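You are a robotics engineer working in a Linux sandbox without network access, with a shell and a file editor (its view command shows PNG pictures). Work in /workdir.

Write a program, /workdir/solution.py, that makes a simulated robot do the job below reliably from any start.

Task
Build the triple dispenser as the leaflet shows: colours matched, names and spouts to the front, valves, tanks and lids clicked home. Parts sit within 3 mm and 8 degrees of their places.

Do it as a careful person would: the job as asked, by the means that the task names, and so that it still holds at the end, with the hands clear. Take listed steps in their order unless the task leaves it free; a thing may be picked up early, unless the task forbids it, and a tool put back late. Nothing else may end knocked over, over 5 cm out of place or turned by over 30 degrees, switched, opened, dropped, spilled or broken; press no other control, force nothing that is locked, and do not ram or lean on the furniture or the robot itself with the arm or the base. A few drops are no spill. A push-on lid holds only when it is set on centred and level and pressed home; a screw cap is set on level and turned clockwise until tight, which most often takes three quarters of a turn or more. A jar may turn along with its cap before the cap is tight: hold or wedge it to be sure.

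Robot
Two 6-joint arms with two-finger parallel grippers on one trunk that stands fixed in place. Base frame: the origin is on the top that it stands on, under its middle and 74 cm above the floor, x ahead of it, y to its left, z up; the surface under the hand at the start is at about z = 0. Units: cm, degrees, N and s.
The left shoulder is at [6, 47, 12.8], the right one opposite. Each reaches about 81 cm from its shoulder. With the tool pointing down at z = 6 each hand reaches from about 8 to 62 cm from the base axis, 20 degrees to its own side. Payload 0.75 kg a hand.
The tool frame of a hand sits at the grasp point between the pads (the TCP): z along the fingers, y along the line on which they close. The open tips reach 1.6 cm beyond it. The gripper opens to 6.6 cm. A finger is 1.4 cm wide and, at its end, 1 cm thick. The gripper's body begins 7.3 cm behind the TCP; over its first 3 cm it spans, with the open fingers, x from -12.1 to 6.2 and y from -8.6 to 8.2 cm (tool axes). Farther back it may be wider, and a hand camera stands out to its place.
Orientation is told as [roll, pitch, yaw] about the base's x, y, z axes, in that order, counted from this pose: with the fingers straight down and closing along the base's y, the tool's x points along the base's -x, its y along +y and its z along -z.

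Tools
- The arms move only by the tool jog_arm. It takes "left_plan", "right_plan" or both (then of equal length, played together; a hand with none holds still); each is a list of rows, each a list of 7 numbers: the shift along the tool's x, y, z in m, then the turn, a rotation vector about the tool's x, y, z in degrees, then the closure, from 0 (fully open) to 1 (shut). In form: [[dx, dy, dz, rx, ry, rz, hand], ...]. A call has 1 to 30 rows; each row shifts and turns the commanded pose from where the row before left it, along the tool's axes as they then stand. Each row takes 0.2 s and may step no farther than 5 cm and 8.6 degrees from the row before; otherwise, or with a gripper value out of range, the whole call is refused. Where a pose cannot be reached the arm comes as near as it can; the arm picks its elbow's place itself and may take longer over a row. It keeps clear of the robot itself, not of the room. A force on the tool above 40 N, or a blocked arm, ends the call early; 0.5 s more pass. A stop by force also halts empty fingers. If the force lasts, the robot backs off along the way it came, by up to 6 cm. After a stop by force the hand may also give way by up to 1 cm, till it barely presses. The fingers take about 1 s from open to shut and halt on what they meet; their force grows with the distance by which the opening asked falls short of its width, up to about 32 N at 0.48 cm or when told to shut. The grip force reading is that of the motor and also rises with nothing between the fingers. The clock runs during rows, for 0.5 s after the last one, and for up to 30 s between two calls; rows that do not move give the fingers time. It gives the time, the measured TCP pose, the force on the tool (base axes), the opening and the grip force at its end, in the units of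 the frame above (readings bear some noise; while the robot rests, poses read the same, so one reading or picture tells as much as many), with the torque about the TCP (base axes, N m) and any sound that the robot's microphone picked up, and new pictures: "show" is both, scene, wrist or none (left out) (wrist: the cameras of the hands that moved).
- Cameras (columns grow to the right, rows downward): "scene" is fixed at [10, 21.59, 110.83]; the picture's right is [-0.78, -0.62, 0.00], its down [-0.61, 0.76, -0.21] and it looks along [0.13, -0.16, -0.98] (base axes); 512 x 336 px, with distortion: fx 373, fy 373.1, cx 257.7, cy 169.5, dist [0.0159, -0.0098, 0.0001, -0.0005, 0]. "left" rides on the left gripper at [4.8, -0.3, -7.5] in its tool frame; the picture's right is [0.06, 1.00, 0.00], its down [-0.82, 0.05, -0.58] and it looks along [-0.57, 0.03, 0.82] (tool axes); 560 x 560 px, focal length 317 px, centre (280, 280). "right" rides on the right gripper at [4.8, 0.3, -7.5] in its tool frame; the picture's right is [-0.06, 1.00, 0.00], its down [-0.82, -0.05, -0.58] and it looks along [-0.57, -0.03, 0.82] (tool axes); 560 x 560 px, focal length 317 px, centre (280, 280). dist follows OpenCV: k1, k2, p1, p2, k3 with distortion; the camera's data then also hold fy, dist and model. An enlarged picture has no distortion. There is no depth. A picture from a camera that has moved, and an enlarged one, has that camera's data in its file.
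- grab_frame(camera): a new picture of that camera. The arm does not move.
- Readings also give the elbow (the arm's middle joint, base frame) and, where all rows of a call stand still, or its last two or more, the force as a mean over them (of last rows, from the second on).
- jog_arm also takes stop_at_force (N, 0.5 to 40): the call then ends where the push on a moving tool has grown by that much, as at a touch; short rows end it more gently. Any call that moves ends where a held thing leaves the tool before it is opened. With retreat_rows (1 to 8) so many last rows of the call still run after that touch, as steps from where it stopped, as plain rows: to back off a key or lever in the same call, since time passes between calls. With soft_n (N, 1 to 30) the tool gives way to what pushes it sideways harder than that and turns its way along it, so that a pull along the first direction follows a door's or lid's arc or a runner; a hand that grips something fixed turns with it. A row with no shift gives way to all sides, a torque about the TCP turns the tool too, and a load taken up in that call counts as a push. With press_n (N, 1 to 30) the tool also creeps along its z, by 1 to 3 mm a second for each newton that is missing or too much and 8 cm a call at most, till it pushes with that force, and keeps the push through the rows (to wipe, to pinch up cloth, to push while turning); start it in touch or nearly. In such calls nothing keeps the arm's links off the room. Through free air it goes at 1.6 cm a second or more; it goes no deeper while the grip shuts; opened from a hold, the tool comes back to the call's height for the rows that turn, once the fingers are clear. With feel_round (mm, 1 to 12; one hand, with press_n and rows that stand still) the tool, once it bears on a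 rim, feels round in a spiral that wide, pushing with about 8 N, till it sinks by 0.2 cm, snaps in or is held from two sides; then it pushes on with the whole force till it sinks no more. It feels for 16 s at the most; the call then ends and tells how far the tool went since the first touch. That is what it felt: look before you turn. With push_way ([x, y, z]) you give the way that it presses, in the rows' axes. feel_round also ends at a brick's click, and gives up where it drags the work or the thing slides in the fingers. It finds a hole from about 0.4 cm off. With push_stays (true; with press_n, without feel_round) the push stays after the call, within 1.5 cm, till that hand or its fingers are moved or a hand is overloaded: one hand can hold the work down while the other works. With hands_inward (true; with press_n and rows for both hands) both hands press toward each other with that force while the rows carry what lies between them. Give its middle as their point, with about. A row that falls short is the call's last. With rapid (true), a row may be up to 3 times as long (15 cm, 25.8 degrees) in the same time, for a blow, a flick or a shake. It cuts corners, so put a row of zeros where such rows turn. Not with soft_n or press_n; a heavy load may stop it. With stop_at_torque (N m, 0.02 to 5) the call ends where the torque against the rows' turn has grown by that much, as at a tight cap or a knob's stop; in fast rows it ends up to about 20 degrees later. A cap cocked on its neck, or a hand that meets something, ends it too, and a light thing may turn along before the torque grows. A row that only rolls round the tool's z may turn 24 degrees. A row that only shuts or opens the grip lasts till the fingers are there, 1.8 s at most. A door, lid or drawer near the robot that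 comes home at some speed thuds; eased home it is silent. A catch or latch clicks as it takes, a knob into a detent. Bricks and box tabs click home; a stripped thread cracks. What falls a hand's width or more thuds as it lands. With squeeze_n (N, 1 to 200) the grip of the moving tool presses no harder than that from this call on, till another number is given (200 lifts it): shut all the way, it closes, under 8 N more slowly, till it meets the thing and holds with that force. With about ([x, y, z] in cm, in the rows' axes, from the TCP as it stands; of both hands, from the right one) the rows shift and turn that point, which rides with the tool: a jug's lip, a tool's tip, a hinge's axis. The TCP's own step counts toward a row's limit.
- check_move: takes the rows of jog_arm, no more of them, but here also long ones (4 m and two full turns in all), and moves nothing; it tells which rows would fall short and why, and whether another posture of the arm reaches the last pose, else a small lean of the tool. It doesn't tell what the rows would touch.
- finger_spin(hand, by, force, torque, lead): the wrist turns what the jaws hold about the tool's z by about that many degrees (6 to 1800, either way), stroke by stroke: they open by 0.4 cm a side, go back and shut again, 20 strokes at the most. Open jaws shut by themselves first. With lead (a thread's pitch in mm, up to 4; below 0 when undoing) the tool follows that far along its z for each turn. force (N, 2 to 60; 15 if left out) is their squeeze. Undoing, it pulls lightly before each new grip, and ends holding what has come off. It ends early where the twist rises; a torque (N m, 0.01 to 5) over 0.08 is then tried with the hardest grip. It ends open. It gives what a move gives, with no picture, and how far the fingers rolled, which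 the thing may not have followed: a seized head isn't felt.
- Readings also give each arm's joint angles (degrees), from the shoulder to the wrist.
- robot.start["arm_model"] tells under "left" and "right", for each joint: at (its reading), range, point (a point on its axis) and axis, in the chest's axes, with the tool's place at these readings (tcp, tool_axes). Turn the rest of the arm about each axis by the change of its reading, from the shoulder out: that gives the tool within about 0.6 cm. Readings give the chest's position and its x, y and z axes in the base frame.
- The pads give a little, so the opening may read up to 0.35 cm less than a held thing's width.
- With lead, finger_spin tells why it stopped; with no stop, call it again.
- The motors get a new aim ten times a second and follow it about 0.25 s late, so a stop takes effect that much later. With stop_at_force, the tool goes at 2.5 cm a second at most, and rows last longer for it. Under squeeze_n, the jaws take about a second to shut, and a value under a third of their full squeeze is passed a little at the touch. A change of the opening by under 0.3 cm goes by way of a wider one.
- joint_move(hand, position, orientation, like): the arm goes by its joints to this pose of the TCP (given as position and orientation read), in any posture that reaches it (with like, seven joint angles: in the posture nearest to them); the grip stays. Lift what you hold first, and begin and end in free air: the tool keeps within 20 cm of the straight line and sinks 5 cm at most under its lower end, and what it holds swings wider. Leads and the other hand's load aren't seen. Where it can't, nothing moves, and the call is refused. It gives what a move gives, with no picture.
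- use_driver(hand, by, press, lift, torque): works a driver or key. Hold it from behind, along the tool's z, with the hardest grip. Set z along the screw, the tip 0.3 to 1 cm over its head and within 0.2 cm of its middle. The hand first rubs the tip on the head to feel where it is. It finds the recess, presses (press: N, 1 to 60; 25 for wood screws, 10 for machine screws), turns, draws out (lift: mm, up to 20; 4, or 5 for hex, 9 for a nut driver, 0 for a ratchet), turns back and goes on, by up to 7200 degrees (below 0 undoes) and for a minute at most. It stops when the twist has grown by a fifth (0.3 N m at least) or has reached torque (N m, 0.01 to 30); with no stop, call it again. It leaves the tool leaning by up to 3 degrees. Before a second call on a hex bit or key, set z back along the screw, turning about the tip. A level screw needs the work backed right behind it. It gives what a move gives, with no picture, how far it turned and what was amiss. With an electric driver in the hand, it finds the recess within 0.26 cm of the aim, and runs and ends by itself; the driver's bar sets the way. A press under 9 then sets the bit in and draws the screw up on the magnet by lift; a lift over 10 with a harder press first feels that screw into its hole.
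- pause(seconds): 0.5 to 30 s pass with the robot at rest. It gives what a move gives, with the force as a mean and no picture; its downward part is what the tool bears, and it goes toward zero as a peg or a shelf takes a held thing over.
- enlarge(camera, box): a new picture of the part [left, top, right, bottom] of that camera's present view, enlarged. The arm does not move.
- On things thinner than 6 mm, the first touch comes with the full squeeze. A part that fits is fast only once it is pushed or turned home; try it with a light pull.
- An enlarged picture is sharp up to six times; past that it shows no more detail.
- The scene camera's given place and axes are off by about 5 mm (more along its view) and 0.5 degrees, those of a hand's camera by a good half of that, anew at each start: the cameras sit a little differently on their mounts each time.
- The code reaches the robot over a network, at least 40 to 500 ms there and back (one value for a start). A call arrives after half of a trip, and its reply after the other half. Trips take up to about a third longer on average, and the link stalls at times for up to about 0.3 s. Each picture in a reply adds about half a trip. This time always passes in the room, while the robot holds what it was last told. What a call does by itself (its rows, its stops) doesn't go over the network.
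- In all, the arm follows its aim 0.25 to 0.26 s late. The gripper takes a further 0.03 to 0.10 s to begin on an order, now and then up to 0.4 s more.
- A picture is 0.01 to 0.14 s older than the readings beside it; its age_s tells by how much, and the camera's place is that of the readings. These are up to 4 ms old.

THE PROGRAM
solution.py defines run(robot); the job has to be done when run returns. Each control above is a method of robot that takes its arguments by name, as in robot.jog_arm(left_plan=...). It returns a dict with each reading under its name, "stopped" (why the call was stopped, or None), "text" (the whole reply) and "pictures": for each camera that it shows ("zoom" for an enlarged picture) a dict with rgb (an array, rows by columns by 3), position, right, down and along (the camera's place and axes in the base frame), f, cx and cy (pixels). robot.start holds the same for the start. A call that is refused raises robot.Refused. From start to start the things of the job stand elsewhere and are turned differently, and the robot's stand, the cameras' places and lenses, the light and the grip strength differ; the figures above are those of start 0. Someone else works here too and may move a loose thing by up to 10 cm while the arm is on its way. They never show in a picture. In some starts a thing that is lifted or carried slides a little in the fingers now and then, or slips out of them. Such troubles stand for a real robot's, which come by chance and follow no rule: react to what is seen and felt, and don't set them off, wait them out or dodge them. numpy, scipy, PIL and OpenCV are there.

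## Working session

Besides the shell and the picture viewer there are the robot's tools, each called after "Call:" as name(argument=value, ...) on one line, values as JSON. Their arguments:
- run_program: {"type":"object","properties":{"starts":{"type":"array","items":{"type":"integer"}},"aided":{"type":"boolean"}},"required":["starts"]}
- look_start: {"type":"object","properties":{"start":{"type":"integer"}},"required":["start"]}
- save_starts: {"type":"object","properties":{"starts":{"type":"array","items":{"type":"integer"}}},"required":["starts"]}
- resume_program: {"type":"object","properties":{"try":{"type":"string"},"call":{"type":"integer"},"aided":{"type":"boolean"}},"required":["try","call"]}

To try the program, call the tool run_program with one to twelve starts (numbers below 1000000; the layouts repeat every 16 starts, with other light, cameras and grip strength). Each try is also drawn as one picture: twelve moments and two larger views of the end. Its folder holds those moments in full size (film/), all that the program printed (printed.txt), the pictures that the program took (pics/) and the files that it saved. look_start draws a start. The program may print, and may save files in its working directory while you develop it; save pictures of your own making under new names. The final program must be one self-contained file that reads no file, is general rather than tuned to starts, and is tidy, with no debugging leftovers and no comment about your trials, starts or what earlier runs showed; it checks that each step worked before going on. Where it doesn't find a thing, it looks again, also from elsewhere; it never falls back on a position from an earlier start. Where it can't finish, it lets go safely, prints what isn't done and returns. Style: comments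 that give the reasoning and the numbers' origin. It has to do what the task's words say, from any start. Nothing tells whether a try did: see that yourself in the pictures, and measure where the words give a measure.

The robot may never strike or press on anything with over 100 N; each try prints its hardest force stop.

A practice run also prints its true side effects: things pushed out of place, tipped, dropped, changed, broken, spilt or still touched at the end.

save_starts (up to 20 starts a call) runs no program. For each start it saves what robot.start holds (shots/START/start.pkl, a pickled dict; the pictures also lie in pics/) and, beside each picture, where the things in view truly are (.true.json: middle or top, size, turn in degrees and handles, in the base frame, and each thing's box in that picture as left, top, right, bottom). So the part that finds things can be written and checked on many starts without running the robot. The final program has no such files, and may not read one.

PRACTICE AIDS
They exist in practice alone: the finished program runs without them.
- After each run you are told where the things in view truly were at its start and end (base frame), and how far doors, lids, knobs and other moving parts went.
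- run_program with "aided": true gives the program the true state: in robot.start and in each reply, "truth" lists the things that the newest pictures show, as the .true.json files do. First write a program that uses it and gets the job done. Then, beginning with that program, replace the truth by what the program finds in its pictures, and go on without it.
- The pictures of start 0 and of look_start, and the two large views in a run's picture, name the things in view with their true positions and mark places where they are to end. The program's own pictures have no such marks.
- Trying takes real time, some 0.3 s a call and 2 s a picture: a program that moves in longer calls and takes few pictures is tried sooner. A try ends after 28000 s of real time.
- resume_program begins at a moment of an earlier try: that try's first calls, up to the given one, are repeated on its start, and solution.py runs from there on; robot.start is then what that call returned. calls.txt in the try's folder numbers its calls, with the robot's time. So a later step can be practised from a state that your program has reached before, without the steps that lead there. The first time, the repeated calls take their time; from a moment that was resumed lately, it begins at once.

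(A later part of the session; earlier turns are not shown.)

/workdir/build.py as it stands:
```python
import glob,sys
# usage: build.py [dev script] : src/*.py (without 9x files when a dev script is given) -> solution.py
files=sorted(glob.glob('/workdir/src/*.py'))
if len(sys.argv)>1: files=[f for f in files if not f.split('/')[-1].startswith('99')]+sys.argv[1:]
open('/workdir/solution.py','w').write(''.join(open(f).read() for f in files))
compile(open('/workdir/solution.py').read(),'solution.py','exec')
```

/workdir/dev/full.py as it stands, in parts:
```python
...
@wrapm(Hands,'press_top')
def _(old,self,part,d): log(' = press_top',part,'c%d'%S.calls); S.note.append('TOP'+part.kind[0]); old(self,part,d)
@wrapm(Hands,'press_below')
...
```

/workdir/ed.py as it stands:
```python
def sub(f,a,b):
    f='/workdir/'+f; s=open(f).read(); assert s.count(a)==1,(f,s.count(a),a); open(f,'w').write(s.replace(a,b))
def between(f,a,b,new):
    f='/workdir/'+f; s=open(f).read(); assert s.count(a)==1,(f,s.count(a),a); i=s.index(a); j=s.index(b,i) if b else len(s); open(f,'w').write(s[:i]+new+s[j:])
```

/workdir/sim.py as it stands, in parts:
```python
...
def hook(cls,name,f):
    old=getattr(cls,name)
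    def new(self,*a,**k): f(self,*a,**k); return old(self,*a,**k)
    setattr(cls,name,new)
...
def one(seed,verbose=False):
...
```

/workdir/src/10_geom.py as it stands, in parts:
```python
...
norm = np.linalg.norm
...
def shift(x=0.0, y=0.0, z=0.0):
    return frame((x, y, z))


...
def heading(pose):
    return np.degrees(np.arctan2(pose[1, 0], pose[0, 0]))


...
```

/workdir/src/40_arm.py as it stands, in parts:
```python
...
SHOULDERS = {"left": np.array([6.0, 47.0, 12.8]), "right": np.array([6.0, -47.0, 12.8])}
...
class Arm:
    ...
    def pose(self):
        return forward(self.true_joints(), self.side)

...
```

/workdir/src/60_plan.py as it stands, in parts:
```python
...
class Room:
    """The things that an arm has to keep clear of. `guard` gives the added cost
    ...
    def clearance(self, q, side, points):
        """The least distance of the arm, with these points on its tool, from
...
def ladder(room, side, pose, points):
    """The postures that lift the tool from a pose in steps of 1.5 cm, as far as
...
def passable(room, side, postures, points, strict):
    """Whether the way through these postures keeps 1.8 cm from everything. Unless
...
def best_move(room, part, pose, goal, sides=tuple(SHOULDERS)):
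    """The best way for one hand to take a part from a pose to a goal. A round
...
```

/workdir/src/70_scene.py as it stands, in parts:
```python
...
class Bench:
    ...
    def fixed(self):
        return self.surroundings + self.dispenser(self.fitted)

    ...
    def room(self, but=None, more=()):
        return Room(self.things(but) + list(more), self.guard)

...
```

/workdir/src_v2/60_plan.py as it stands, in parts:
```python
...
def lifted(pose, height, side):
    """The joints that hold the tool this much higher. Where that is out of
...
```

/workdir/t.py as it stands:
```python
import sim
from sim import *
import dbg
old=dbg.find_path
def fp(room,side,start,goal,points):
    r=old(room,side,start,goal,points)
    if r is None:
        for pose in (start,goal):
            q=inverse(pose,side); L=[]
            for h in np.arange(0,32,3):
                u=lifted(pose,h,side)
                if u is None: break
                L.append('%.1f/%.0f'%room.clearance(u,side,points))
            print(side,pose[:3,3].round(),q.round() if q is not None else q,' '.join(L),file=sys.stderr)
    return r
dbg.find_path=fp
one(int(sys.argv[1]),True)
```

```bash
cd /workdir; (python3 t.py 37 2>&1 | cut -c1-330 | head -3) & cat > t2.py <<'E'
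from sim import *
def mr(b,p):
    r=p.pose[:3,3]-SHOULDERS['left']; print(p,p.pose[:2,3],'r %.1f'%norm(r[:2]),'rel',round((heading(p.pose)-np.degrees(np.arctan2(r[1],r[0]))+180)%360-180),'alone',best_move(Room(b.fixed(),b.guard),p,p.pose,p.pose).cost,'here',best_move(b.room(but=p),p,p.pose,p.pose).cost,file=sys.stderr)
hook(Job,'make_room',mr)
one(45);one(48)
E
python3 t2.py 2>&1 | cut -c1-150; wait
```

```text
~~~~~~^^^^^^^^^^^^^^^^^^^^^^^^^^^^^^^^^^^^^^^^^^^^^^^^^
  File "/workdir/src/70_scene.py", line 64, in travel
    self.cross(side, goal)
blue valve [21.48 41.99] r 16.3 rel 98 alone inf here inf
blue valve [21.48 41.99] r 16.3 rel 98 alone inf here inf
45 [36. 10.] moves 8 max 7.8 cpu 20 no hand can bring the blue valve to its place. no valve is to be seen. x6 GIVE UP no valve is to be seen Not done:
green valve [19.75 38.6 ] r 16.1 rel -93 alone inf here inf
48 [32.  5.] moves 5 max 2.1 cpu 15 no hand can bring the green valve to its place. no valve is to be seen. x6 GIVE UP no valve is to be seen Not done
```

```bash
cd /workdir; sed -i "s/%room.clearance(u,side,points))/%tuple(room.clearance(u,side,points)))/" t.py; python3 t.py 37 2>&1 | cut -c1-630 | sed -n '1,4p;$p'
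```

```text
left [40. -3.  6.] [-55.  52.  39.  -1.  81.  10.] 0.7/4 1.0/7 0.8/10 2.0/13 3.4/16 4.0/19 4.0/21 4.0/24 4.0/27 4.0/30 4.0/33
left [31. 19. 21.] [-47.  -1.  95.  -2.  78.  13.] 3.3/19 4.0/22 4.0/25 4.0/28 4.0/31 4.0/34 4.0/37 4.0/40 4.0/42 4.0/45 4.0/48
left [40. -3.  6.] [-55.  52.  39.  -1.  81.  10.] 0.7/4 1.0/7 0.8/10 2.0/13 3.4/16 4.0/19 4.0/21 4.0/24 4.0/27 4.0/30 4.0/33
left [40. -3.  6.] [-56.  52.  41.   0.  79.  -1.] 0.6/3 0.5/6 1.3/9 2.2/12 3.0/15 4.0/18 4.0/21 4.0/24 4.0/26 4.0/29 4.0/32
    o.pla(16,-16)r0 0.2; g.pla(21,-23)r-8 1.3; b.pla(10,-7)l24 2.5; b.val(16,32)l0 0.3; g.val(26,51)l0 2.0; g.tan(32,57)l0 4.0>(32,32); o.val(35,50)l0 0.2; b.sea(25,39)l0 0.0; b.sea(46,9)l0 0.0; b.sea(53,54)l0 0.0; g.tan(32,32)l0 0.0; b.tan(47,50)l0 0.0; o.tan(53,37)l0 0.1; w.str(28,-27)r-8 1.3; w.str(57,-27)r-32 2.8; w.str(38,-17)r0 4.0>(13,-8); w.str(13,-8)l0 0.0; g.lid(30,-10)l-16 4.0; b.lid(40,-3)l-8 4.9; b.lid(40,-3)l-40 5.3; o.lid(44,-38)r-8 2.9
```

```bash
cd /workdir; cat > e.py <<'E'
from ed import *
between('src/60_plan.py','def ladder(','def passable(','''def ladder(room, side, pose, points):
    """The postures that lift the tool from a pose in steps of 1.5 cm, as far as there is room, each
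    with the height of the tool's lowest point. Where it gets tight, the tool edges sideways."""
    rungs, needed = [], -np.inf
    for height in np.arange(0, 32, 1.5):
        best = -np.inf, None, None, None
        for step in ((0, 0), (0.6, 0), (-0.6, 0), (0, 0.6), (0, -0.6))[:5 if rungs else 1]:
            q = lifted(shift(*step) @ pose, height, side) if best[0] < 0.8 else None
            if q is not None and not (rungs and np.abs(q - rungs[-1][0]).max() > 40):
                gap, lowest = room.clearance(q, side, points)
                if gap > max(needed, best[0] + 0.1):
                    best = gap, q, lowest, shift(*step) @ pose
        gap, q, lowest, pose = best
        if q is None:
            break
        needed = needed if rungs else min(gap - 0.25, 0.45)
        rungs.append((q, lowest))
    return rungs


''')
E
python3 e.py; python3 build.py dev/full.py; (python3 sim.py "[37]" & python3 sim.py "[12]"; wait)
```

```text
37 [32. 10.] moves 20 max 4.9 cpu 49  
12 [36. 10.] moves 20 max 5.8 cpu 64  
```

Call:
run_program(starts=[96,97,98,99,101,102,103,104,106,107,110,111], aided=true)

```text
start 96: the program ran to its end; ended at 191 s after 117 calls; force stops 0; side effects: none; picture: runs/035_start96/film.png
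truly, at the start (base frame, cm): name plate middle [15.7, -16.6, 1.2], turned 131.0 degrees; rubber seal middle [16.5, 18.6, 0.5], turned 110.0 degrees; strainer middle [23.8, 10.5, 1.5], turned 38.0 degrees; name plate middle [49.3, -20.2, 1.2], turned -143.0 degrees; rubber seal middle [49.0, 7.9, 0.5], turned -74.0 degrees; strainer middle [49.9, -0.7, 1.5], turned -83.0 degrees; name plate middle [52.6, -6.6, 1.2], turned -10.0 degrees; rubber seal middle [32.6, 40.7, 0.5], turned -85.0 degrees; strainer middle [38.5, -18.6, 1.5], turned -115.0 degrees; dosing valve middle [31.1, 49.5, 2.6], turned 72.0 degrees; dispenser tank middle [40.4, 32.2, 4.0], turned -92.0 degrees; tank lid middle [38.9, -28.6, 1.2], turned 55.0 degrees; dosing valve middle [30.9, 30.4, 2.6], turned -95.0 degrees; dispenser tank middle [51.8, 42.2, 4.0], turned -171.0 degrees; tank lid middle [41.2, -9.5, 1.2], turned -82.0 degrees; dosing valve middle [40.6, 40.3, 2.6], turned -96.0 degrees
truly, at the end (base frame, cm): name plate middle [15.7, -16.6, 1.2], turned 131.0 degrees; rubber seal middle [16.5, 18.6, 0.5], turned 110.0 degrees; strainer middle [23.8, 10.5, 1.5], turned 38.0 degrees; name plate middle [27.3, 10.1, 1.8], turned -90.0 degrees; rubber seal middle [49.0, 7.9, 0.5], turned -74.0 degrees; strainer middle [49.9, -0.7, 1.5], turned -83.0 degrees; rubber seal middle [32.6, 40.7, 0.5], turned -85.0 degrees; strainer middle [38.5, -18.6, 1.5], turned -115.0 degrees; dosing valve middle [31.1, 49.5, 2.6], turned 72.0 degrees; dispenser tank middle [40.4, 32.2, 4.0], turned -92.0 degrees; tank lid middle [38.9, -28.6, 1.2], turned 55.0 degrees; dosing valve middle [30.9, 30.4, 2.6], turned -95.0 degrees; dispenser tank middle [51.8, 42.2, 4.0], turned -171.0 degrees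; tank lid middle [41.2, -9.5, 1.2], turned -82.0 degrees; dosing valve middle [40.6, 40.3, 2.6], turned -96.0 degrees; dispenser tank middle [47.1, 22.1, 4.0], turned -97.0 degrees
base [36.24 10.10 -0.16  0.43] n 18 least 14 fronts? 2 t 89.9
CRASH AttributeError("'NoneType' object has no attribute 'look'")
o.pla r-24; g.pla r-24 seat=2.9
owed 0 cpu 62

start 97: the program ran to its end; ended at 328 s after 173 calls; force stops 0; side effects: none; picture: runs/035_start97/film.png
truly, at the start (base frame, cm): name plate middle [16.1, -18.5, 1.2], turned 119.0 degrees; rubber seal middle [39.6, 12.6, 0.5], turned 169.0 degrees; strainer middle [20.7, -26.2, 1.5], turned -81.0 degrees; name plate middle [11.8, -29.9, 1.2], turned -66.0 degrees; rubber seal middle [28.7, 42.5, 0.5], turned 70.0 degrees; strainer middle [44.3, -15.2, 1.5], turned -53.0 degrees; name plate middle [28.1, -16.0, 1.2], turned 112.0 degrees; rubber seal middle [44.1, 44.1, 0.5], turned 79.0 degrees; strainer middle [56.9, -20.2, 1.5], turned 43.0 degrees; dosing valve middle [26.4, 50.3, 2.6], turned 126.0 degrees; dispenser tank middle [40.8, 33.2, 4.0], turned -65.0 degrees; tank lid middle [46.6, -33.4, 1.2], turned -57.0 degrees; dosing valve middle [31.5, 24.4, 2.6], turned -70.0 degrees; dispenser tank middle [55.1, 39.7, 4.0], turned 177.0 degrees; tank lid middle [36.6, -16.0, 1.2], turned -91.0 degrees; dosing valve middle [21.9, 35.2, 2.6], turned -110.0 degrees
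truly, at the end (base frame, cm): name plate middle [16.1, -18.5, 1.2], turned 119.0 degrees; rubber seal middle [39.6, 12.6, 0.5], turned 169.0 degrees; strainer middle [20.7, -26.2, 1.5], turned -81.0 degrees; name plate middle [22.3, 5.0, 1.8], turned -90.0 degrees; rubber seal middle [28.7, 42.5, 0.5], turned 70.0 degrees; strainer middle [44.3, -15.2, 1.5], turned -53.0 degrees; name plate middle [28.1, -16.0, 1.2], turned 112.0 degrees; rubber seal middle [44.1, 44.1, 0.5], turned 79.0 degrees; strainer middle [56.9, -20.2, 1.5], turned 43.0 degrees; dosing valve middle [26.4, 50.3, 2.6], turned 126.0 degrees; dispenser tank middle [40.8, 33.2, 4.0], turned -65.0 degrees; tank lid middle [46.6, -33.4, 1.2], turned -57.0 degrees; dosing valve middle [31.5, 24.4, 2.6], turned -70.0 degrees; dispenser tank middle [55.1, 39.7, 4.0], turned 177.0 degrees; tank lid middle [36.6, -16.0, 1.2], turned -91.0 degrees; dosing valve middle [21.9, 35.2, 2.6], turned -110.0 degrees
base [31.40  4.93 -0.02 -0.22] n 17 least 4 fronts? 3 t 85.9
Trying again: the orange plate is not where it was.
Trying again: the orange plate is not where it was.
CRASH AttributeError("'NoneType' object has no attribute 'look'")
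g.pla r0 seat=1.2
owed 0 cpu 119

start 98: the program ran to its end; ended at 162 s after 93 calls; force stops 0; side effects: none; picture: runs/035_start98/film.png
truly, at the start (base frame, cm): name plate middle [41.2, 0.3, 1.2], turned -171.0 degrees; rubber seal middle [59.3, 54.8, 0.5], turned 147.0 degrees; strainer middle [50.4, -15.5, 1.5], turned -110.0 degrees; name plate middle [16.5, -9.5, 1.2], turned 164.0 degrees; rubber seal middle [47.3, 29.0, 0.5], turned -23.0 degrees; name plate middle [42.3, 5.5, 1.2], turned 2.0 degrees; rubber seal middle [47.2, 59.6, 0.5], turned 26.0 degrees; strainer middle [47.7, -7.2, 1.5], turned 91.0 degrees; dosing valve middle [26.6, 56.5, 2.6], turned -108.0 degrees; dispenser tank middle [34.0, 42.4, 4.0], turned -87.0 degrees; tank lid middle [25.7, -23.2, 1.2], turned -142.0 degrees; dosing valve middle [17.6, 32.8, 2.6], turned -79.0 degrees; dispenser tank middle [48.1, 44.1, 4.0], turned -105.0 degrees; tank lid middle [26.4, -5.5, 1.2], turned -80.0 degrees; dosing valve middle [21.9, 43.6, 2.6], turned -81.0 degrees; dispenser tank middle [38.9, 29.4, 4.0], turned -120.0 degrees
truly, at the end (base frame, cm): name plate middle [41.2, 0.3, 1.2], turned -171.0 degrees; rubber seal middle [59.3, 54.8, 0.5], turned 147.0 degrees; strainer middle [50.4, -15.5, 1.5], turned -110.0 degrees; name plate middle [16.5, -9.5, 1.2], turned 164.0 degrees; rubber seal middle [47.3, 29.0, 0.5], turned -23.0 degrees; strainer middle [44.7, -25.7, 1.5], turned -166.0 degrees; name plate middle [22.3, 6.5, 1.8], turned -90.0 degrees; rubber seal middle [47.2, 59.6, 0.5], turned 26.0 degrees; strainer middle [47.7, -7.2, 1.5], turned 91.0 degrees; dosing valve middle [26.6, 56.5, 2.6], turned -108.0 degrees; dispenser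 tank middle [34.0, 42.4, 4.0], turned -87.0 degrees; tank lid middle [25.7, -23.2, 1.2], turned -142.0 degrees; dosing valve middle [17.6, 32.8, 2.6], turned -79.0 degrees; dispenser tank middle [48.1, 44.1, 4.0], turned -105.0 degrees; tank lid middle [26.4, -5.5, 1.2], turned -80.0 degrees; dosing valve middle [21.9, 43.6, 2.6], turned -81.0 degrees
base [31.67 15.18 -0.04  0.02] n 18 least 7 fronts? 1 t 90.2
CRASH AttributeError("'NoneType' object has no attribute 'look'")
o.pla l0 seat=1.5
owed 0 cpu 49

start 99: the program ran to its end; ended at 149 s after 91 calls; force stops 0; side effects: none; picture: runs/035_start99/film.png
truly, at the start (base frame, cm): name plate middle [25.9, -28.7, 1.2], turned 62.0 degrees; rubber seal middle [53.4, 49.4, 0.5], turned 150.0 degrees; strainer middle [20.1, 6.1, 1.5], turned -56.0 degrees; name plate middle [51.5, -9.8, 1.2], turned 132.0 degrees; rubber seal middle [37.2, 27.1, 0.5], turned 146.0 degrees; strainer middle [46.7, 18.3, 1.5], turned -60.0 degrees; name plate middle [51.8, -3.0, 1.2], turned -152.0 degrees; rubber seal middle [38.0, 34.9, 0.5], turned 89.0 degrees; strainer middle [56.8, -18.5, 1.5], turned 5.0 degrees; dosing valve middle [19.6, 38.5, 2.6], turned -64.0 degrees; dispenser tank middle [47.5, 38.3, 4.0], turned -104.0 degrees; tank lid middle [43.1, -30.0, 1.2], turned 62.0 degrees; dosing valve middle [28.7, 29.0, 2.6], turned -72.0 degrees; dispenser tank middle [34.8, 54.8, 4.0], turned -98.0 degrees; tank lid middle [43.9, -4.4, 1.2], turned -117.0 degrees; dosing valve middle [36.1, 41.7, 2.6], turned -74.0 degrees
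truly, at the end (base frame, cm): rubber seal middle [53.4, 49.4, 0.5], turned 150.0 degrees; strainer middle [20.1, 6.1, 1.5], turned -56.0 degrees; rubber seal middle [37.2, 27.1, 0.5], turned 146.0 degrees; strainer middle [46.7, 18.3, 1.5], turned -60.0 degrees; name plate middle [27.3, 1.5, 1.8], turned -90.0 degrees; rubber seal middle [38.0, 34.9, 0.5], turned 89.0 degrees; strainer middle [56.8, -18.5, 1.5], turned 5.0 degrees; dosing valve middle [19.6, 38.5, 2.6], turned -64.0 degrees; dispenser tank middle [47.5, 38.3, 4.0], turned -104.0 degrees; dosing valve middle [28.7, 29.0, 2.6], turned -72.0 degrees; dispenser tank middle [34.8, 54.8, 4.0], turned -98.0 degrees; tank lid middle [43.9, -4.4, 1.2], turned -117.0 degrees; dosing valve middle [36.1, 41.7, 2.6], turned -74.0 degrees; dispenser tank middle [45.2, 26.7, 4.0], turned -104.0 degrees; tank lid middle [32.1, -15.8, 1.2], turned 58.0 degrees; dispenser leaflet middle [67.0, 18.4, 13.3], turned -89.0 degrees
base [36.80  9.74  0.02 -0.57] n 18 least 18 fronts? 0 t 90.0
CRASH AttributeError("'NoneType' object has no attribute 'look'")
o.pla r-16 seat=1.3
owed 0 cpu 49

start 101: the program ran to its end; ended at 154 s after 90 calls; force stops 0; side effects: none; picture: runs/035_start101/film.png
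truly, at the start (base frame, cm): name plate middle [14.1, -26.2, 1.2], turned -143.0 degrees; rubber seal middle [17.3, 15.7, 0.5], turned -140.0 degrees; strainer middle [17.5, -2.9, 1.5], turned -115.0 degrees; name plate middle [45.7, -29.6, 1.2], turned -103.0 degrees; rubber seal middle [50.7, 24.9, 0.5], turned -133.0 degrees; strainer middle [51.9, -5.5, 1.5], turned 165.0 degrees; name plate middle [54.3, -13.4, 1.2], turned 102.0 degrees; rubber seal middle [19.4, 24.3, 0.5], turned 120.0 degrees; strainer middle [60.3, -12.2, 1.5], turned -9.0 degrees; dosing valve middle [19.7, 40.0, 2.6], turned -124.0 degrees; dispenser tank middle [45.4, 39.7, 4.0], turned -64.0 degrees; tank lid middle [29.3, -22.6, 1.2], turned 87.0 degrees; dosing valve middle [30.4, 30.7, 2.6], turned -94.0 degrees; dispenser tank middle [51.0, 51.0, 4.0], turned -111.0 degrees; tank lid middle [32.2, -13.1, 1.2], turned -77.0 degrees; dosing valve middle [32.5, 44.5, 2.6], turned 21.0 degrees
truly, at the end (base frame, cm): name plate middle [14.1, -26.2, 1.2], turned -143.0 degrees; rubber seal middle [17.3, 15.7, 0.5], turned -140.0 degrees; strainer middle [17.5, -2.9, 1.5], turned -115.0 degrees; name plate middle [27.3, 10.0, 1.8], turned -90.0 degrees; rubber seal middle [50.7, 24.9, 0.5], turned -133.0 degrees; strainer middle [51.9, -5.5, 1.5], turned 165.0 degrees; name plate middle [54.3, -13.4, 1.2], turned 102.0 degrees; rubber seal middle [19.4, 24.3, 0.5], turned 120.0 degrees; strainer middle [60.3, -12.2, 1.5], turned -9.0 degrees; dosing valve middle [19.7, 40.0, 2.6], turned -124.0 degrees; dispenser tank middle [45.4, 39.7, 4.0], turned -64.0 degrees; tank lid middle [29.3, -22.6, 1.2], turned 87.0 degrees; dosing valve middle [30.4, 30.7, 2.6], turned -94.0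 degrees; dispenser tank middle [51.0, 51.0, 4.0], turned -111.0 degrees; tank lid middle [32.2, -13.1, 1.2], turned -77.0 degrees; dosing valve middle [32.5, 44.5, 2.6], turned 21.0 degrees
base [36.12 10.04 -0.11  0.68] n 18 least 18 fronts? 0 t 89.3
CRASH AttributeError("'NoneType' object has no attribute 'look'")
g.pla r-16 seat=1.6
owed 0 cpu 44

start 102: the program ran to its end; ended at 175 s after 99 calls; force stops 0; side effects: none; picture: runs/035_start102/film.png
truly, at the start (base frame, cm): name plate middle [21.3, 1.8, 1.2], turned 176.0 degrees; rubber seal middle [21.4, -14.1, 0.5], turned 20.0 degrees; strainer middle [62.9, -25.4, 1.5], turned -171.0 degrees; name plate middle [14.0, -7.1, 1.2], turned -82.0 degrees; rubber seal middle [22.0, -3.5, 0.5], turned -147.0 degrees; strainer middle [44.5, 2.5, 1.5], turned -62.0 degrees; name plate middle [59.2, -17.5, 1.2], turned 41.0 degrees; rubber seal middle [44.2, 11.0, 0.5], turned 52.0 degrees; strainer middle [31.0, -25.8, 1.5], turned -126.0 degrees; dosing valve middle [34.2, 40.4, 2.6], turned -105.0 degrees; dispenser tank middle [39.7, 29.1, 4.0], turned -65.0 degrees; tank lid middle [37.8, -44.0, 1.2], turned 33.0 degrees; dosing valve middle [23.3, 19.3, 2.6], turned -84.0 degrees; dispenser tank middle [47.2, 38.1, 4.0], turned -124.0 degrees; tank lid middle [45.0, -14.1, 1.2], turned -109.0 degrees; dosing valve middle [26.4, 28.2, 2.6], turned -104.0 degrees
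truly, at the end (base frame, cm): name plate middle [21.3, 1.8, 1.2], turned 176.0 degrees; rubber seal middle [21.4, -14.1, 0.5], turned 20.0 degrees; strainer middle [62.9, -25.4, 1.5], turned -171.0 degrees; name plate middle [14.0, -7.1, 1.2], turned -82.0 degrees; rubber seal middle [22.0, -3.5, 0.5], turned -147.0 degrees; strainer middle [44.5, 2.5, 1.5], turned -62.0 degrees; name plate middle [27.3, -8.5, 1.8], turned -90.0 degrees; strainer middle [31.0, -25.8, 1.5], turned -126.0 degrees; dosing valve middle [34.2, 40.4, 2.6], turned -105.0 degrees; dispenser tank middle [39.7, 29.1, 4.0], turned -65.0 degrees; tank lid middle [37.8, -44.0, 1.2], turned 33.0 degrees; dosing valve middle [23.3, 19.3, 2.6], turned -84.0 degrees; dispenser tank middle [47.2, 38.1, 4.0], turned -124.0 degrees; tank lid middle [45.0, -14.1, 1.2], turned -109.0 degrees; dosing valve middle [26.4, 28.2, 2.6], turned -104.0 degrees; dispenser tank middle [41.3, 20.2, 4.0], turned 121.0 degrees
base [36.63  0.35 -0.10  0.39] n 18 least 13 fronts? 1 t 87.7
CRASH AttributeError("'NoneType' object has no attribute 'look'")
o.pla r16 sought wedge0 seat=1.4
owed 0 cpu 55

start 103: the program ran to its end; ended at 193 s after 113 calls; force stops 0; side effects: none; picture: runs/035_start103/film.png
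truly, at the start (base frame, cm): name plate middle [41.3, -1.7, 1.2], turned 35.0 degrees; rubber seal middle [54.4, 49.4, 0.5], turned 102.0 degrees; strainer middle [18.9, -25.4, 1.5], turned -148.0 degrees; name plate middle [39.6, -17.1, 1.2], turned -85.0 degrees; rubber seal middle [49.1, 40.0, 0.5], turned -53.0 degrees; strainer middle [42.2, 16.5, 1.5], turned -70.0 degrees; name plate middle [53.7, -23.6, 1.2], turned 4.0 degrees; rubber seal middle [34.0, 50.5, 0.5], turned 107.0 degrees; strainer middle [23.6, -4.8, 1.5], turned -179.0 degrees; dosing valve middle [19.5, 52.2, 2.6], turned -107.0 degrees; dispenser tank middle [33.5, 41.5, 4.0], turned -85.0 degrees; tank lid middle [36.0, -26.0, 1.2], turned -84.0 degrees; dosing valve middle [21.8, 34.7, 2.6], turned -66.0 degrees; dispenser tank middle [34.8, 59.5, 4.0], turned -91.0 degrees; tank lid middle [31.9, -5.5, 1.2], turned -83.0 degrees; dosing valve middle [23.0, 44.3, 2.6], turned -97.0 degrees
truly, at the end (base frame, cm): name plate middle [41.3, -1.7, 1.2], turned 35.0 degrees; rubber seal middle [54.4, 49.4, 0.5], turned 102.0 degrees; name plate middle [39.6, -17.1, 1.2], turned -85.0 degrees; rubber seal middle [49.1, 40.0, 0.5], turned -53.0 degrees; strainer middle [42.2, 16.5, 1.5], turned -70.0 degrees; name plate middle [22.3, 6.5, 1.8], turned -90.0 degrees; rubber seal middle [34.0, 50.5, 0.5], turned 107.0 degrees; dosing valve middle [19.5, 52.2, 2.6], turned -107.0 degrees; dispenser tank middle [33.5, 41.5, 4.0], turned -85.0 degrees; tank lid middle [36.0, -26.0, 1.2], turned -84.0 degrees; dosing valve middle [21.8, 34.7, 2.6], turned -66.0 degrees; dispenser tank middle [34.8, 59.5, 4.0], turned -91.0 degrees; tank lid middle [31.9, -5.5, 1.2], turned -83.0 degrees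; dosing valve middle [23.0, 44.3, 2.6], turned -97.0 degrees; dispenser tank middle [40.9, 40.9, 4.0], turned -85.0 degrees; tank lid middle [29.7, -14.8, 1.2], turned -97.0 degrees
base [31.67 15.39 -0.12  0.64] n 18 least 16 fronts? 0 t 91.2
CRASH AttributeError("'NoneType' object has no attribute 'look'")
o.pla r0 x2 wedge0 seat=2.2
owed 0 cpu 44

start 104: the program ran to its end; ended at 214 s after 122 calls; force stops 0; side effects: none; picture: runs/035_start104/film.png
truly, at the start (base frame, cm): name plate middle [22.6, 15.8, 1.2], turned -23.0 degrees; rubber seal middle [44.4, 14.4, 0.5], turned 138.0 degrees; strainer middle [51.4, 22.3, 1.5], turned 1.0 degrees; name plate middle [50.8, -24.7, 1.2], turned 159.0 degrees; rubber seal middle [47.7, 56.3, 0.5], turned -58.0 degrees; strainer middle [16.6, -5.8, 1.5], turned 77.0 degrees; name plate middle [21.2, 3.1, 1.2], turned -40.0 degrees; rubber seal middle [44.9, 20.4, 0.5], turned -51.0 degrees; strainer middle [16.5, -14.9, 1.5], turned 121.0 degrees; dosing valve middle [31.6, 52.1, 2.6], turned -84.0 degrees; dispenser tank middle [39.9, 46.9, 4.0], turned -78.0 degrees; tank lid middle [33.3, -20.4, 1.2], turned -42.0 degrees; dosing valve middle [18.3, 32.9, 2.6], turned -102.0 degrees; dispenser tank middle [59.8, 42.8, 4.0], turned -105.0 degrees; tank lid middle [46.7, 3.6, 1.2], turned 59.0 degrees; dosing valve middle [27.9, 41.0, 2.6], turned -80.0 degrees
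truly, at the end (base frame, cm): name plate middle [27.2, 23.5, 1.8], turned -90.0 degrees; rubber seal middle [44.4, 14.4, 0.5], turned 138.0 degrees; strainer middle [51.4, 22.3, 1.5], turned 1.0 degrees; name plate middle [50.8, -24.7, 1.2], turned 159.0 degrees; rubber seal middle [47.7, 56.3, 0.5], turned -58.0 degrees; strainer middle [16.6, -5.8, 1.5], turned 77.0 degrees; name plate middle [27.3, 6.5, 1.8], turned -90.0 degrees; rubber seal middle [44.9, 20.4, 0.5], turned -51.0 degrees; strainer middle [16.5, -14.9, 1.5], turned 121.0 degrees; dosing valve middle [31.6, 52.1, 2.6], turned -84.0 degrees; dispenser tank middle [39.9, 46.9, 4.0], turned -78.0 degrees; tank lid middle [33.3, -20.4, 1.2], turned -42.0 degrees; dosing valve middle [18.3, 32.9, 2.6], turned -102.0 degrees; dispenser tank middle [59.8, 42.8, 4.0], turned -105.0 degrees; tank lid middle [46.7, 3.6, 1.2], turned 59.0 degrees; dispenser tank middle [43.9, 32.0, 4.0], turned -135.0 degrees
base [36.38 15.70 -0.09  0.42] n 18 least 19 fronts? 1 t 93.4
CRASH AttributeError("'NoneType' object has no attribute 'look'")
o.pla l0 sought; b.pla l0 sought seat=1.8
owed 0 cpu 62

start 106: the program ran to its end; ended at 166 s after 91 calls; force stops 0; side effects: none; picture: runs/035_start106/film.png
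truly, at the start (base frame, cm): name plate middle [49.9, -11.7, 1.2], turned -57.0 degrees; rubber seal middle [51.3, -1.4, 0.5], turned -23.0 degrees; strainer middle [44.2, -0.2, 1.5], turned -130.0 degrees; name plate middle [62.6, -30.4, 1.2], turned 174.0 degrees; rubber seal middle [31.7, 33.7, 0.5], turned 176.0 degrees; strainer middle [14.1, -8.3, 1.5], turned 142.0 degrees; name plate middle [23.1, -4.1, 1.2], turned 67.0 degrees; rubber seal middle [46.4, 16.1, 0.5], turned -177.0 degrees; strainer middle [35.9, -50.2, 1.5], turned 23.0 degrees; dosing valve middle [18.2, 32.6, 2.6], turned -102.0 degrees; dispenser tank middle [39.8, 21.3, 4.0], turned -84.0 degrees; tank lid middle [49.9, -30.2, 1.2], turned -53.0 degrees; dosing valve middle [19.4, 9.3, 2.6], turned -139.0 degrees; dispenser tank middle [46.3, 29.1, 4.0], turned -79.0 degrees; tank lid middle [38.3, -19.0, 1.2], turned 133.0 degrees; dosing valve middle [18.1, 19.2, 2.6], turned 17.0 degrees
truly, at the end (base frame, cm): name plate middle [49.9, -11.7, 1.2], turned -57.0 degrees; rubber seal middle [51.3, -1.4, 0.5], turned -23.0 degrees; strainer middle [44.2, -0.2, 1.5], turned -130.0 degrees; name plate middle [62.6, -30.4, 1.2], turned 174.0 degrees; rubber seal middle [31.7, 33.7, 0.5], turned 176.0 degrees; strainer middle [14.1, -8.3, 1.5], turned 142.0 degrees; name plate middle [27.3, -8.5, 1.8], turned -90.0 degrees; rubber seal middle [46.4, 16.1, 0.5], turned -177.0 degrees; strainer middle [35.9, -50.2, 1.5], turned 23.0 degrees; dosing valve middle [18.2, 32.6, 2.6], turned -102.0 degrees; dispenser tank middle [39.8, 21.3, 4.0], turned -84.0 degrees; tank lid middle [49.9, -30.2, 1.2], turned -53.0 degrees; dosing valve middle [19.4, 9.3, 2.6], turned -139.0 degrees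; dispenser tank middle [46.3, 29.1, 4.0], turned -79.0 degrees; tank lid middle [38.3, -19.0, 1.2], turned 133.0 degrees; dosing valve middle [18.1, 19.2, 2.6], turned 17.0 degrees
base [36.16 -0.43  0.00 -0.64] n 18 least 15 fronts? 1 t 93.7
CRASH AttributeError("'NoneType' object has no attribute 'look'")
o.pla r0 seat=1.4
owed 0 cpu 52

start 107: the program ran to its end; ended at 214 s after 99 calls; force stops 0; side effects: none; picture: runs/035_start107/film.png
truly, at the start (base frame, cm): name plate middle [17.8, -23.3, 1.2], turned 150.0 degrees; rubber seal middle [53.9, 3.9, 0.5], turned -169.0 degrees; strainer middle [49.8, -16.3, 1.5], turned -50.0 degrees; name plate middle [53.0, -25.2, 1.2], turned -170.0 degrees; rubber seal middle [50.7, 56.0, 0.5], turned -76.0 degrees; strainer middle [16.0, 2.0, 1.5], turned 51.0 degrees; name plate middle [24.6, -20.6, 1.2], turned 104.0 degrees; rubber seal middle [52.5, 17.3, 0.5], turned 21.0 degrees; strainer middle [46.5, 0.8, 1.5], turned 20.0 degrees; dosing valve middle [30.9, 50.6, 2.6], turned 137.0 degrees; dispenser tank middle [54.5, 39.6, 4.0], turned -112.0 degrees; tank lid middle [44.2, -35.7, 1.2], turned -118.0 degrees; dosing valve middle [33.2, 29.0, 2.6], turned -62.0 degrees; dispenser tank middle [46.5, 50.1, 4.0], turned -101.0 degrees; tank lid middle [36.1, -11.5, 1.2], turned 175.0 degrees; dosing valve middle [31.6, 39.4, 2.6], turned -82.0 degrees
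truly, at the end (base frame, cm): rubber seal middle [53.9, 3.9, 0.5], turned -169.0 degrees; strainer middle [49.8, -16.3, 1.5], turned -50.0 degrees; name plate middle [53.0, -25.2, 1.2], turned -170.0 degrees; rubber seal middle [50.7, 56.0, 0.5], turned -76.0 degrees; strainer middle [16.0, 2.0, 1.5], turned 51.0 degrees; name plate middle [27.3, 1.5, 1.8], turned -90.0 degrees; rubber seal middle [52.5, 17.3, 0.5], turned 21.0 degrees; strainer middle [46.5, 0.8, 1.5], turned 20.0 degrees; dosing valve middle [30.9, 50.6, 2.6], turned 137.0 degrees; dispenser tank middle [54.5, 39.6, 4.0], turned -112.0 degrees; tank lid middle [44.2, -35.7, 1.2], turned -118.0 degrees; dosing valve middle [33.2, 29.0, 2.6], turned -62.0 degrees; dispenser tank middle [46.5, 50.1, 4.0], turned -101.0 degrees; tank lid middle [36.1, -11.5, 1.2], turned 175.0 degrees; dosing valve middle [31.6, 39.4, 2.6], turned -82.0 degrees; dispenser tank middle [43.0, 31.3, 4.0], turned -107.0 degrees
base [36.82  9.83 -0.06 -0.50] n 17 least 13 fronts? 1 t 115.1
CRASH AttributeError("'NoneType' object has no attribute 'look'")
o.pla r0 x2 wedge1 seat=1.8
owed 0 cpu 52

start 110: the program ran to its end; ended at 168 s after 91 calls; force stops 0; side effects: none; picture: runs/035_start110/film.png
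truly, at the start (base frame, cm): name plate middle [15.1, -24.1, 1.2], turned -147.0 degrees; rubber seal middle [40.6, 28.3, 0.5], turned -116.0 degrees; strainer middle [46.2, 16.9, 1.5], turned 22.0 degrees; name plate middle [42.3, -16.9, 1.2], turned 66.0 degrees; rubber seal middle [11.9, 35.0, 0.5], turned -78.0 degrees; strainer middle [57.7, -28.2, 1.5], turned -150.0 degrees; name plate middle [44.9, 2.1, 1.2], turned -71.0 degrees; rubber seal middle [58.1, 47.8, 0.5], turned 65.0 degrees; strainer middle [19.5, -5.0, 1.5], turned -97.0 degrees; dosing valve middle [25.8, 50.2, 2.6], turned -136.0 degrees; dispenser tank middle [42.0, 37.5, 4.0], turned -177.0 degrees; tank lid middle [43.5, -36.8, 1.2], turned 82.0 degrees; dosing valve middle [24.8, 27.8, 2.6], turned -59.0 degrees; dispenser tank middle [46.9, 47.7, 4.0], turned -87.0 degrees; tank lid middle [35.2, -13.8, 1.2], turned 34.0 degrees; dosing valve middle [30.8, 38.3, 2.6], turned -82.0 degrees
truly, at the end (base frame, cm): name plate middle [15.1, -24.1, 1.2], turned -147.0 degrees; rubber seal middle [40.6, 28.3, 0.5], turned -116.0 degrees; strainer middle [46.2, 16.9, 1.5], turned 22.0 degrees; name plate middle [27.3, 10.0, 1.8], turned -91.0 degrees; rubber seal middle [11.9, 35.0, 0.5], turned -78.0 degrees; strainer middle [57.7, -28.2, 1.5], turned -150.0 degrees; name plate middle [44.9, 2.1, 1.2], turned -71.0 degrees; rubber seal middle [58.1, 47.8, 0.5], turned 65.0 degrees; strainer middle [19.5, -5.0, 1.5], turned -97.0 degrees; dosing valve middle [25.8, 50.2, 2.6], turned -136.0 degrees; dispenser tank middle [42.0, 37.5, 4.0], turned -177.0 degrees; tank lid middle [43.5, -36.8, 1.2], turned 82.0 degrees; dosing valve middle [24.8, 27.8, 2.6], turned -59.0 degrees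; dispenser tank middle [46.9, 47.7, 4.0], turned -87.0 degrees; tank lid middle [35.2, -13.8, 1.2], turned 34.0 degrees; dosing valve middle [30.8, 38.3, 2.6], turned -82.0 degrees
base [37.01 10.25 -0.03  0.74] n 18 least 11 fronts? 0 t 95.7
CRASH AttributeError("'NoneType' object has no attribute 'look'")
g.pla r16 seat=1.7
owed 0 cpu 46

start 111: the program ran to its end; ended at 148 s after 95 calls; force stops 0; side effects: none; picture: runs/035_start111/film.png
truly, at the start (base frame, cm): name plate middle [44.7, 4.0, 1.2], turned 117.0 degrees; rubber seal middle [39.5, 3.3, 0.5], turned -15.0 degrees; strainer middle [12.9, 10.2, 1.5], turned -65.0 degrees; name plate middle [46.2, -26.2, 1.2], turned -56.0 degrees; rubber seal middle [43.2, 22.0, 0.5], turned 27.0 degrees; strainer middle [26.4, -26.0, 1.5], turned -171.0 degrees; name plate middle [57.2, -13.1, 1.2], turned 23.0 degrees; rubber seal middle [51.1, 44.5, 0.5], turned 177.0 degrees; strainer middle [19.8, -18.2, 1.5], turned 87.0 degrees; dosing valve middle [34.9, 56.4, 2.6], turned 133.0 degrees; dispenser tank middle [35.9, 41.4, 4.0], turned -92.0 degrees; tank lid middle [33.3, -23.3, 1.2], turned -90.0 degrees; dosing valve middle [12.9, 32.7, 2.6], turned -90.0 degrees; dispenser tank middle [47.9, 51.1, 4.0], turned -98.0 degrees; tank lid middle [40.9, -4.6, 1.2], turned -84.0 degrees; dosing valve middle [19.8, 47.3, 2.6], turned -121.0 degrees
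truly, at the end (base frame, cm): name plate middle [44.7, 4.0, 1.2], turned 117.0 degrees; rubber seal middle [39.5, 3.3, 0.5], turned -15.0 degrees; strainer middle [12.9, 10.2, 1.5], turned -65.0 degrees; name plate middle [22.3, 15.0, 1.8], turned -90.0 degrees; rubber seal middle [43.2, 22.0, 0.5], turned 27.0 degrees; strainer middle [26.4, -26.0, 1.5], turned -171.0 degrees; name plate middle [57.2, -13.1, 1.2], turned 23.0 degrees; rubber seal middle [51.1, 44.5, 0.5], turned 177.0 degrees; strainer middle [19.8, -18.2, 1.5], turned 87.0 degrees; dosing valve middle [34.9, 56.4, 2.6], turned 133.0 degrees; dispenser tank middle [35.9, 41.4, 4.0], turned -92.0 degrees; tank lid middle [33.3, -23.3, 1.2], turned -90.0 degrees; dosing valve middle [12.9, 32.7, 2.6], turned -90.0 degrees; dispenser tank middle [47.9, 51.1, 4.0], turned -98.0 degrees; tank lid middle [40.9, -4.6, 1.2], turned -84.0 degrees; dosing valve middle [19.8, 47.3, 2.6], turned -121.0 degrees
base [32.04 14.80 -0.05  0.44] n 18 least 16 fronts? 0 t 80.4
CRASH AttributeError("'NoneType' object has no attribute 'look'")
g.pla r-24 x2 seat=1.5
owed 0 cpu 45
```

```bash
cd /workdir; sed -i "s/S.note.append('TOP'+part.kind\[0\]); old(self,part,d)/S.note.append('TOP'+part.kind[0]); return old(self,part,d)/" dev/full.py; F=""; for s in 96 98 99 101 104 106; do l=$(grep "seated" runs/035_start$s/detail.txt | tail -1); echo $l | cut -c1-120; F="$F runs/035_start$s/o$(printf %03d $(echo $l | cut -d' ' -f2)).jpg"; done; python3 - $F <<'E'
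import sys,cv2,numpy as np
ims=[cv2.resize(cv2.imread(f)[60:330,150:410],None,fx=1.6,fy=1.6,interpolation=cv2.INTER_CUBIC) for f in sys.argv[1:]]
cv2.imwrite('v/m.png',np.vstack([np.hstack(ims[:3]),np.hstack(ims[3:])]))
E
```

```text
File "solution.py", line 1693, in seated
File "solution.py", line 1693, in seated
File "solution.py", line 1693, in seated
File "solution.py", line 1693, in seated
File "solution.py", line 1693, in seated
File "solution.py", line 1693, in seated[ WARN:0@0.024] global loadsave.cpp:275 findDecoder imread_('runs/035_start96/o115.jpg'): can't open/read file: check file path/integrity
Traceback (most recent call last):
  File "<stdin>", line 2, in <module>
TypeError: 'NoneType' object is not subscriptable
```

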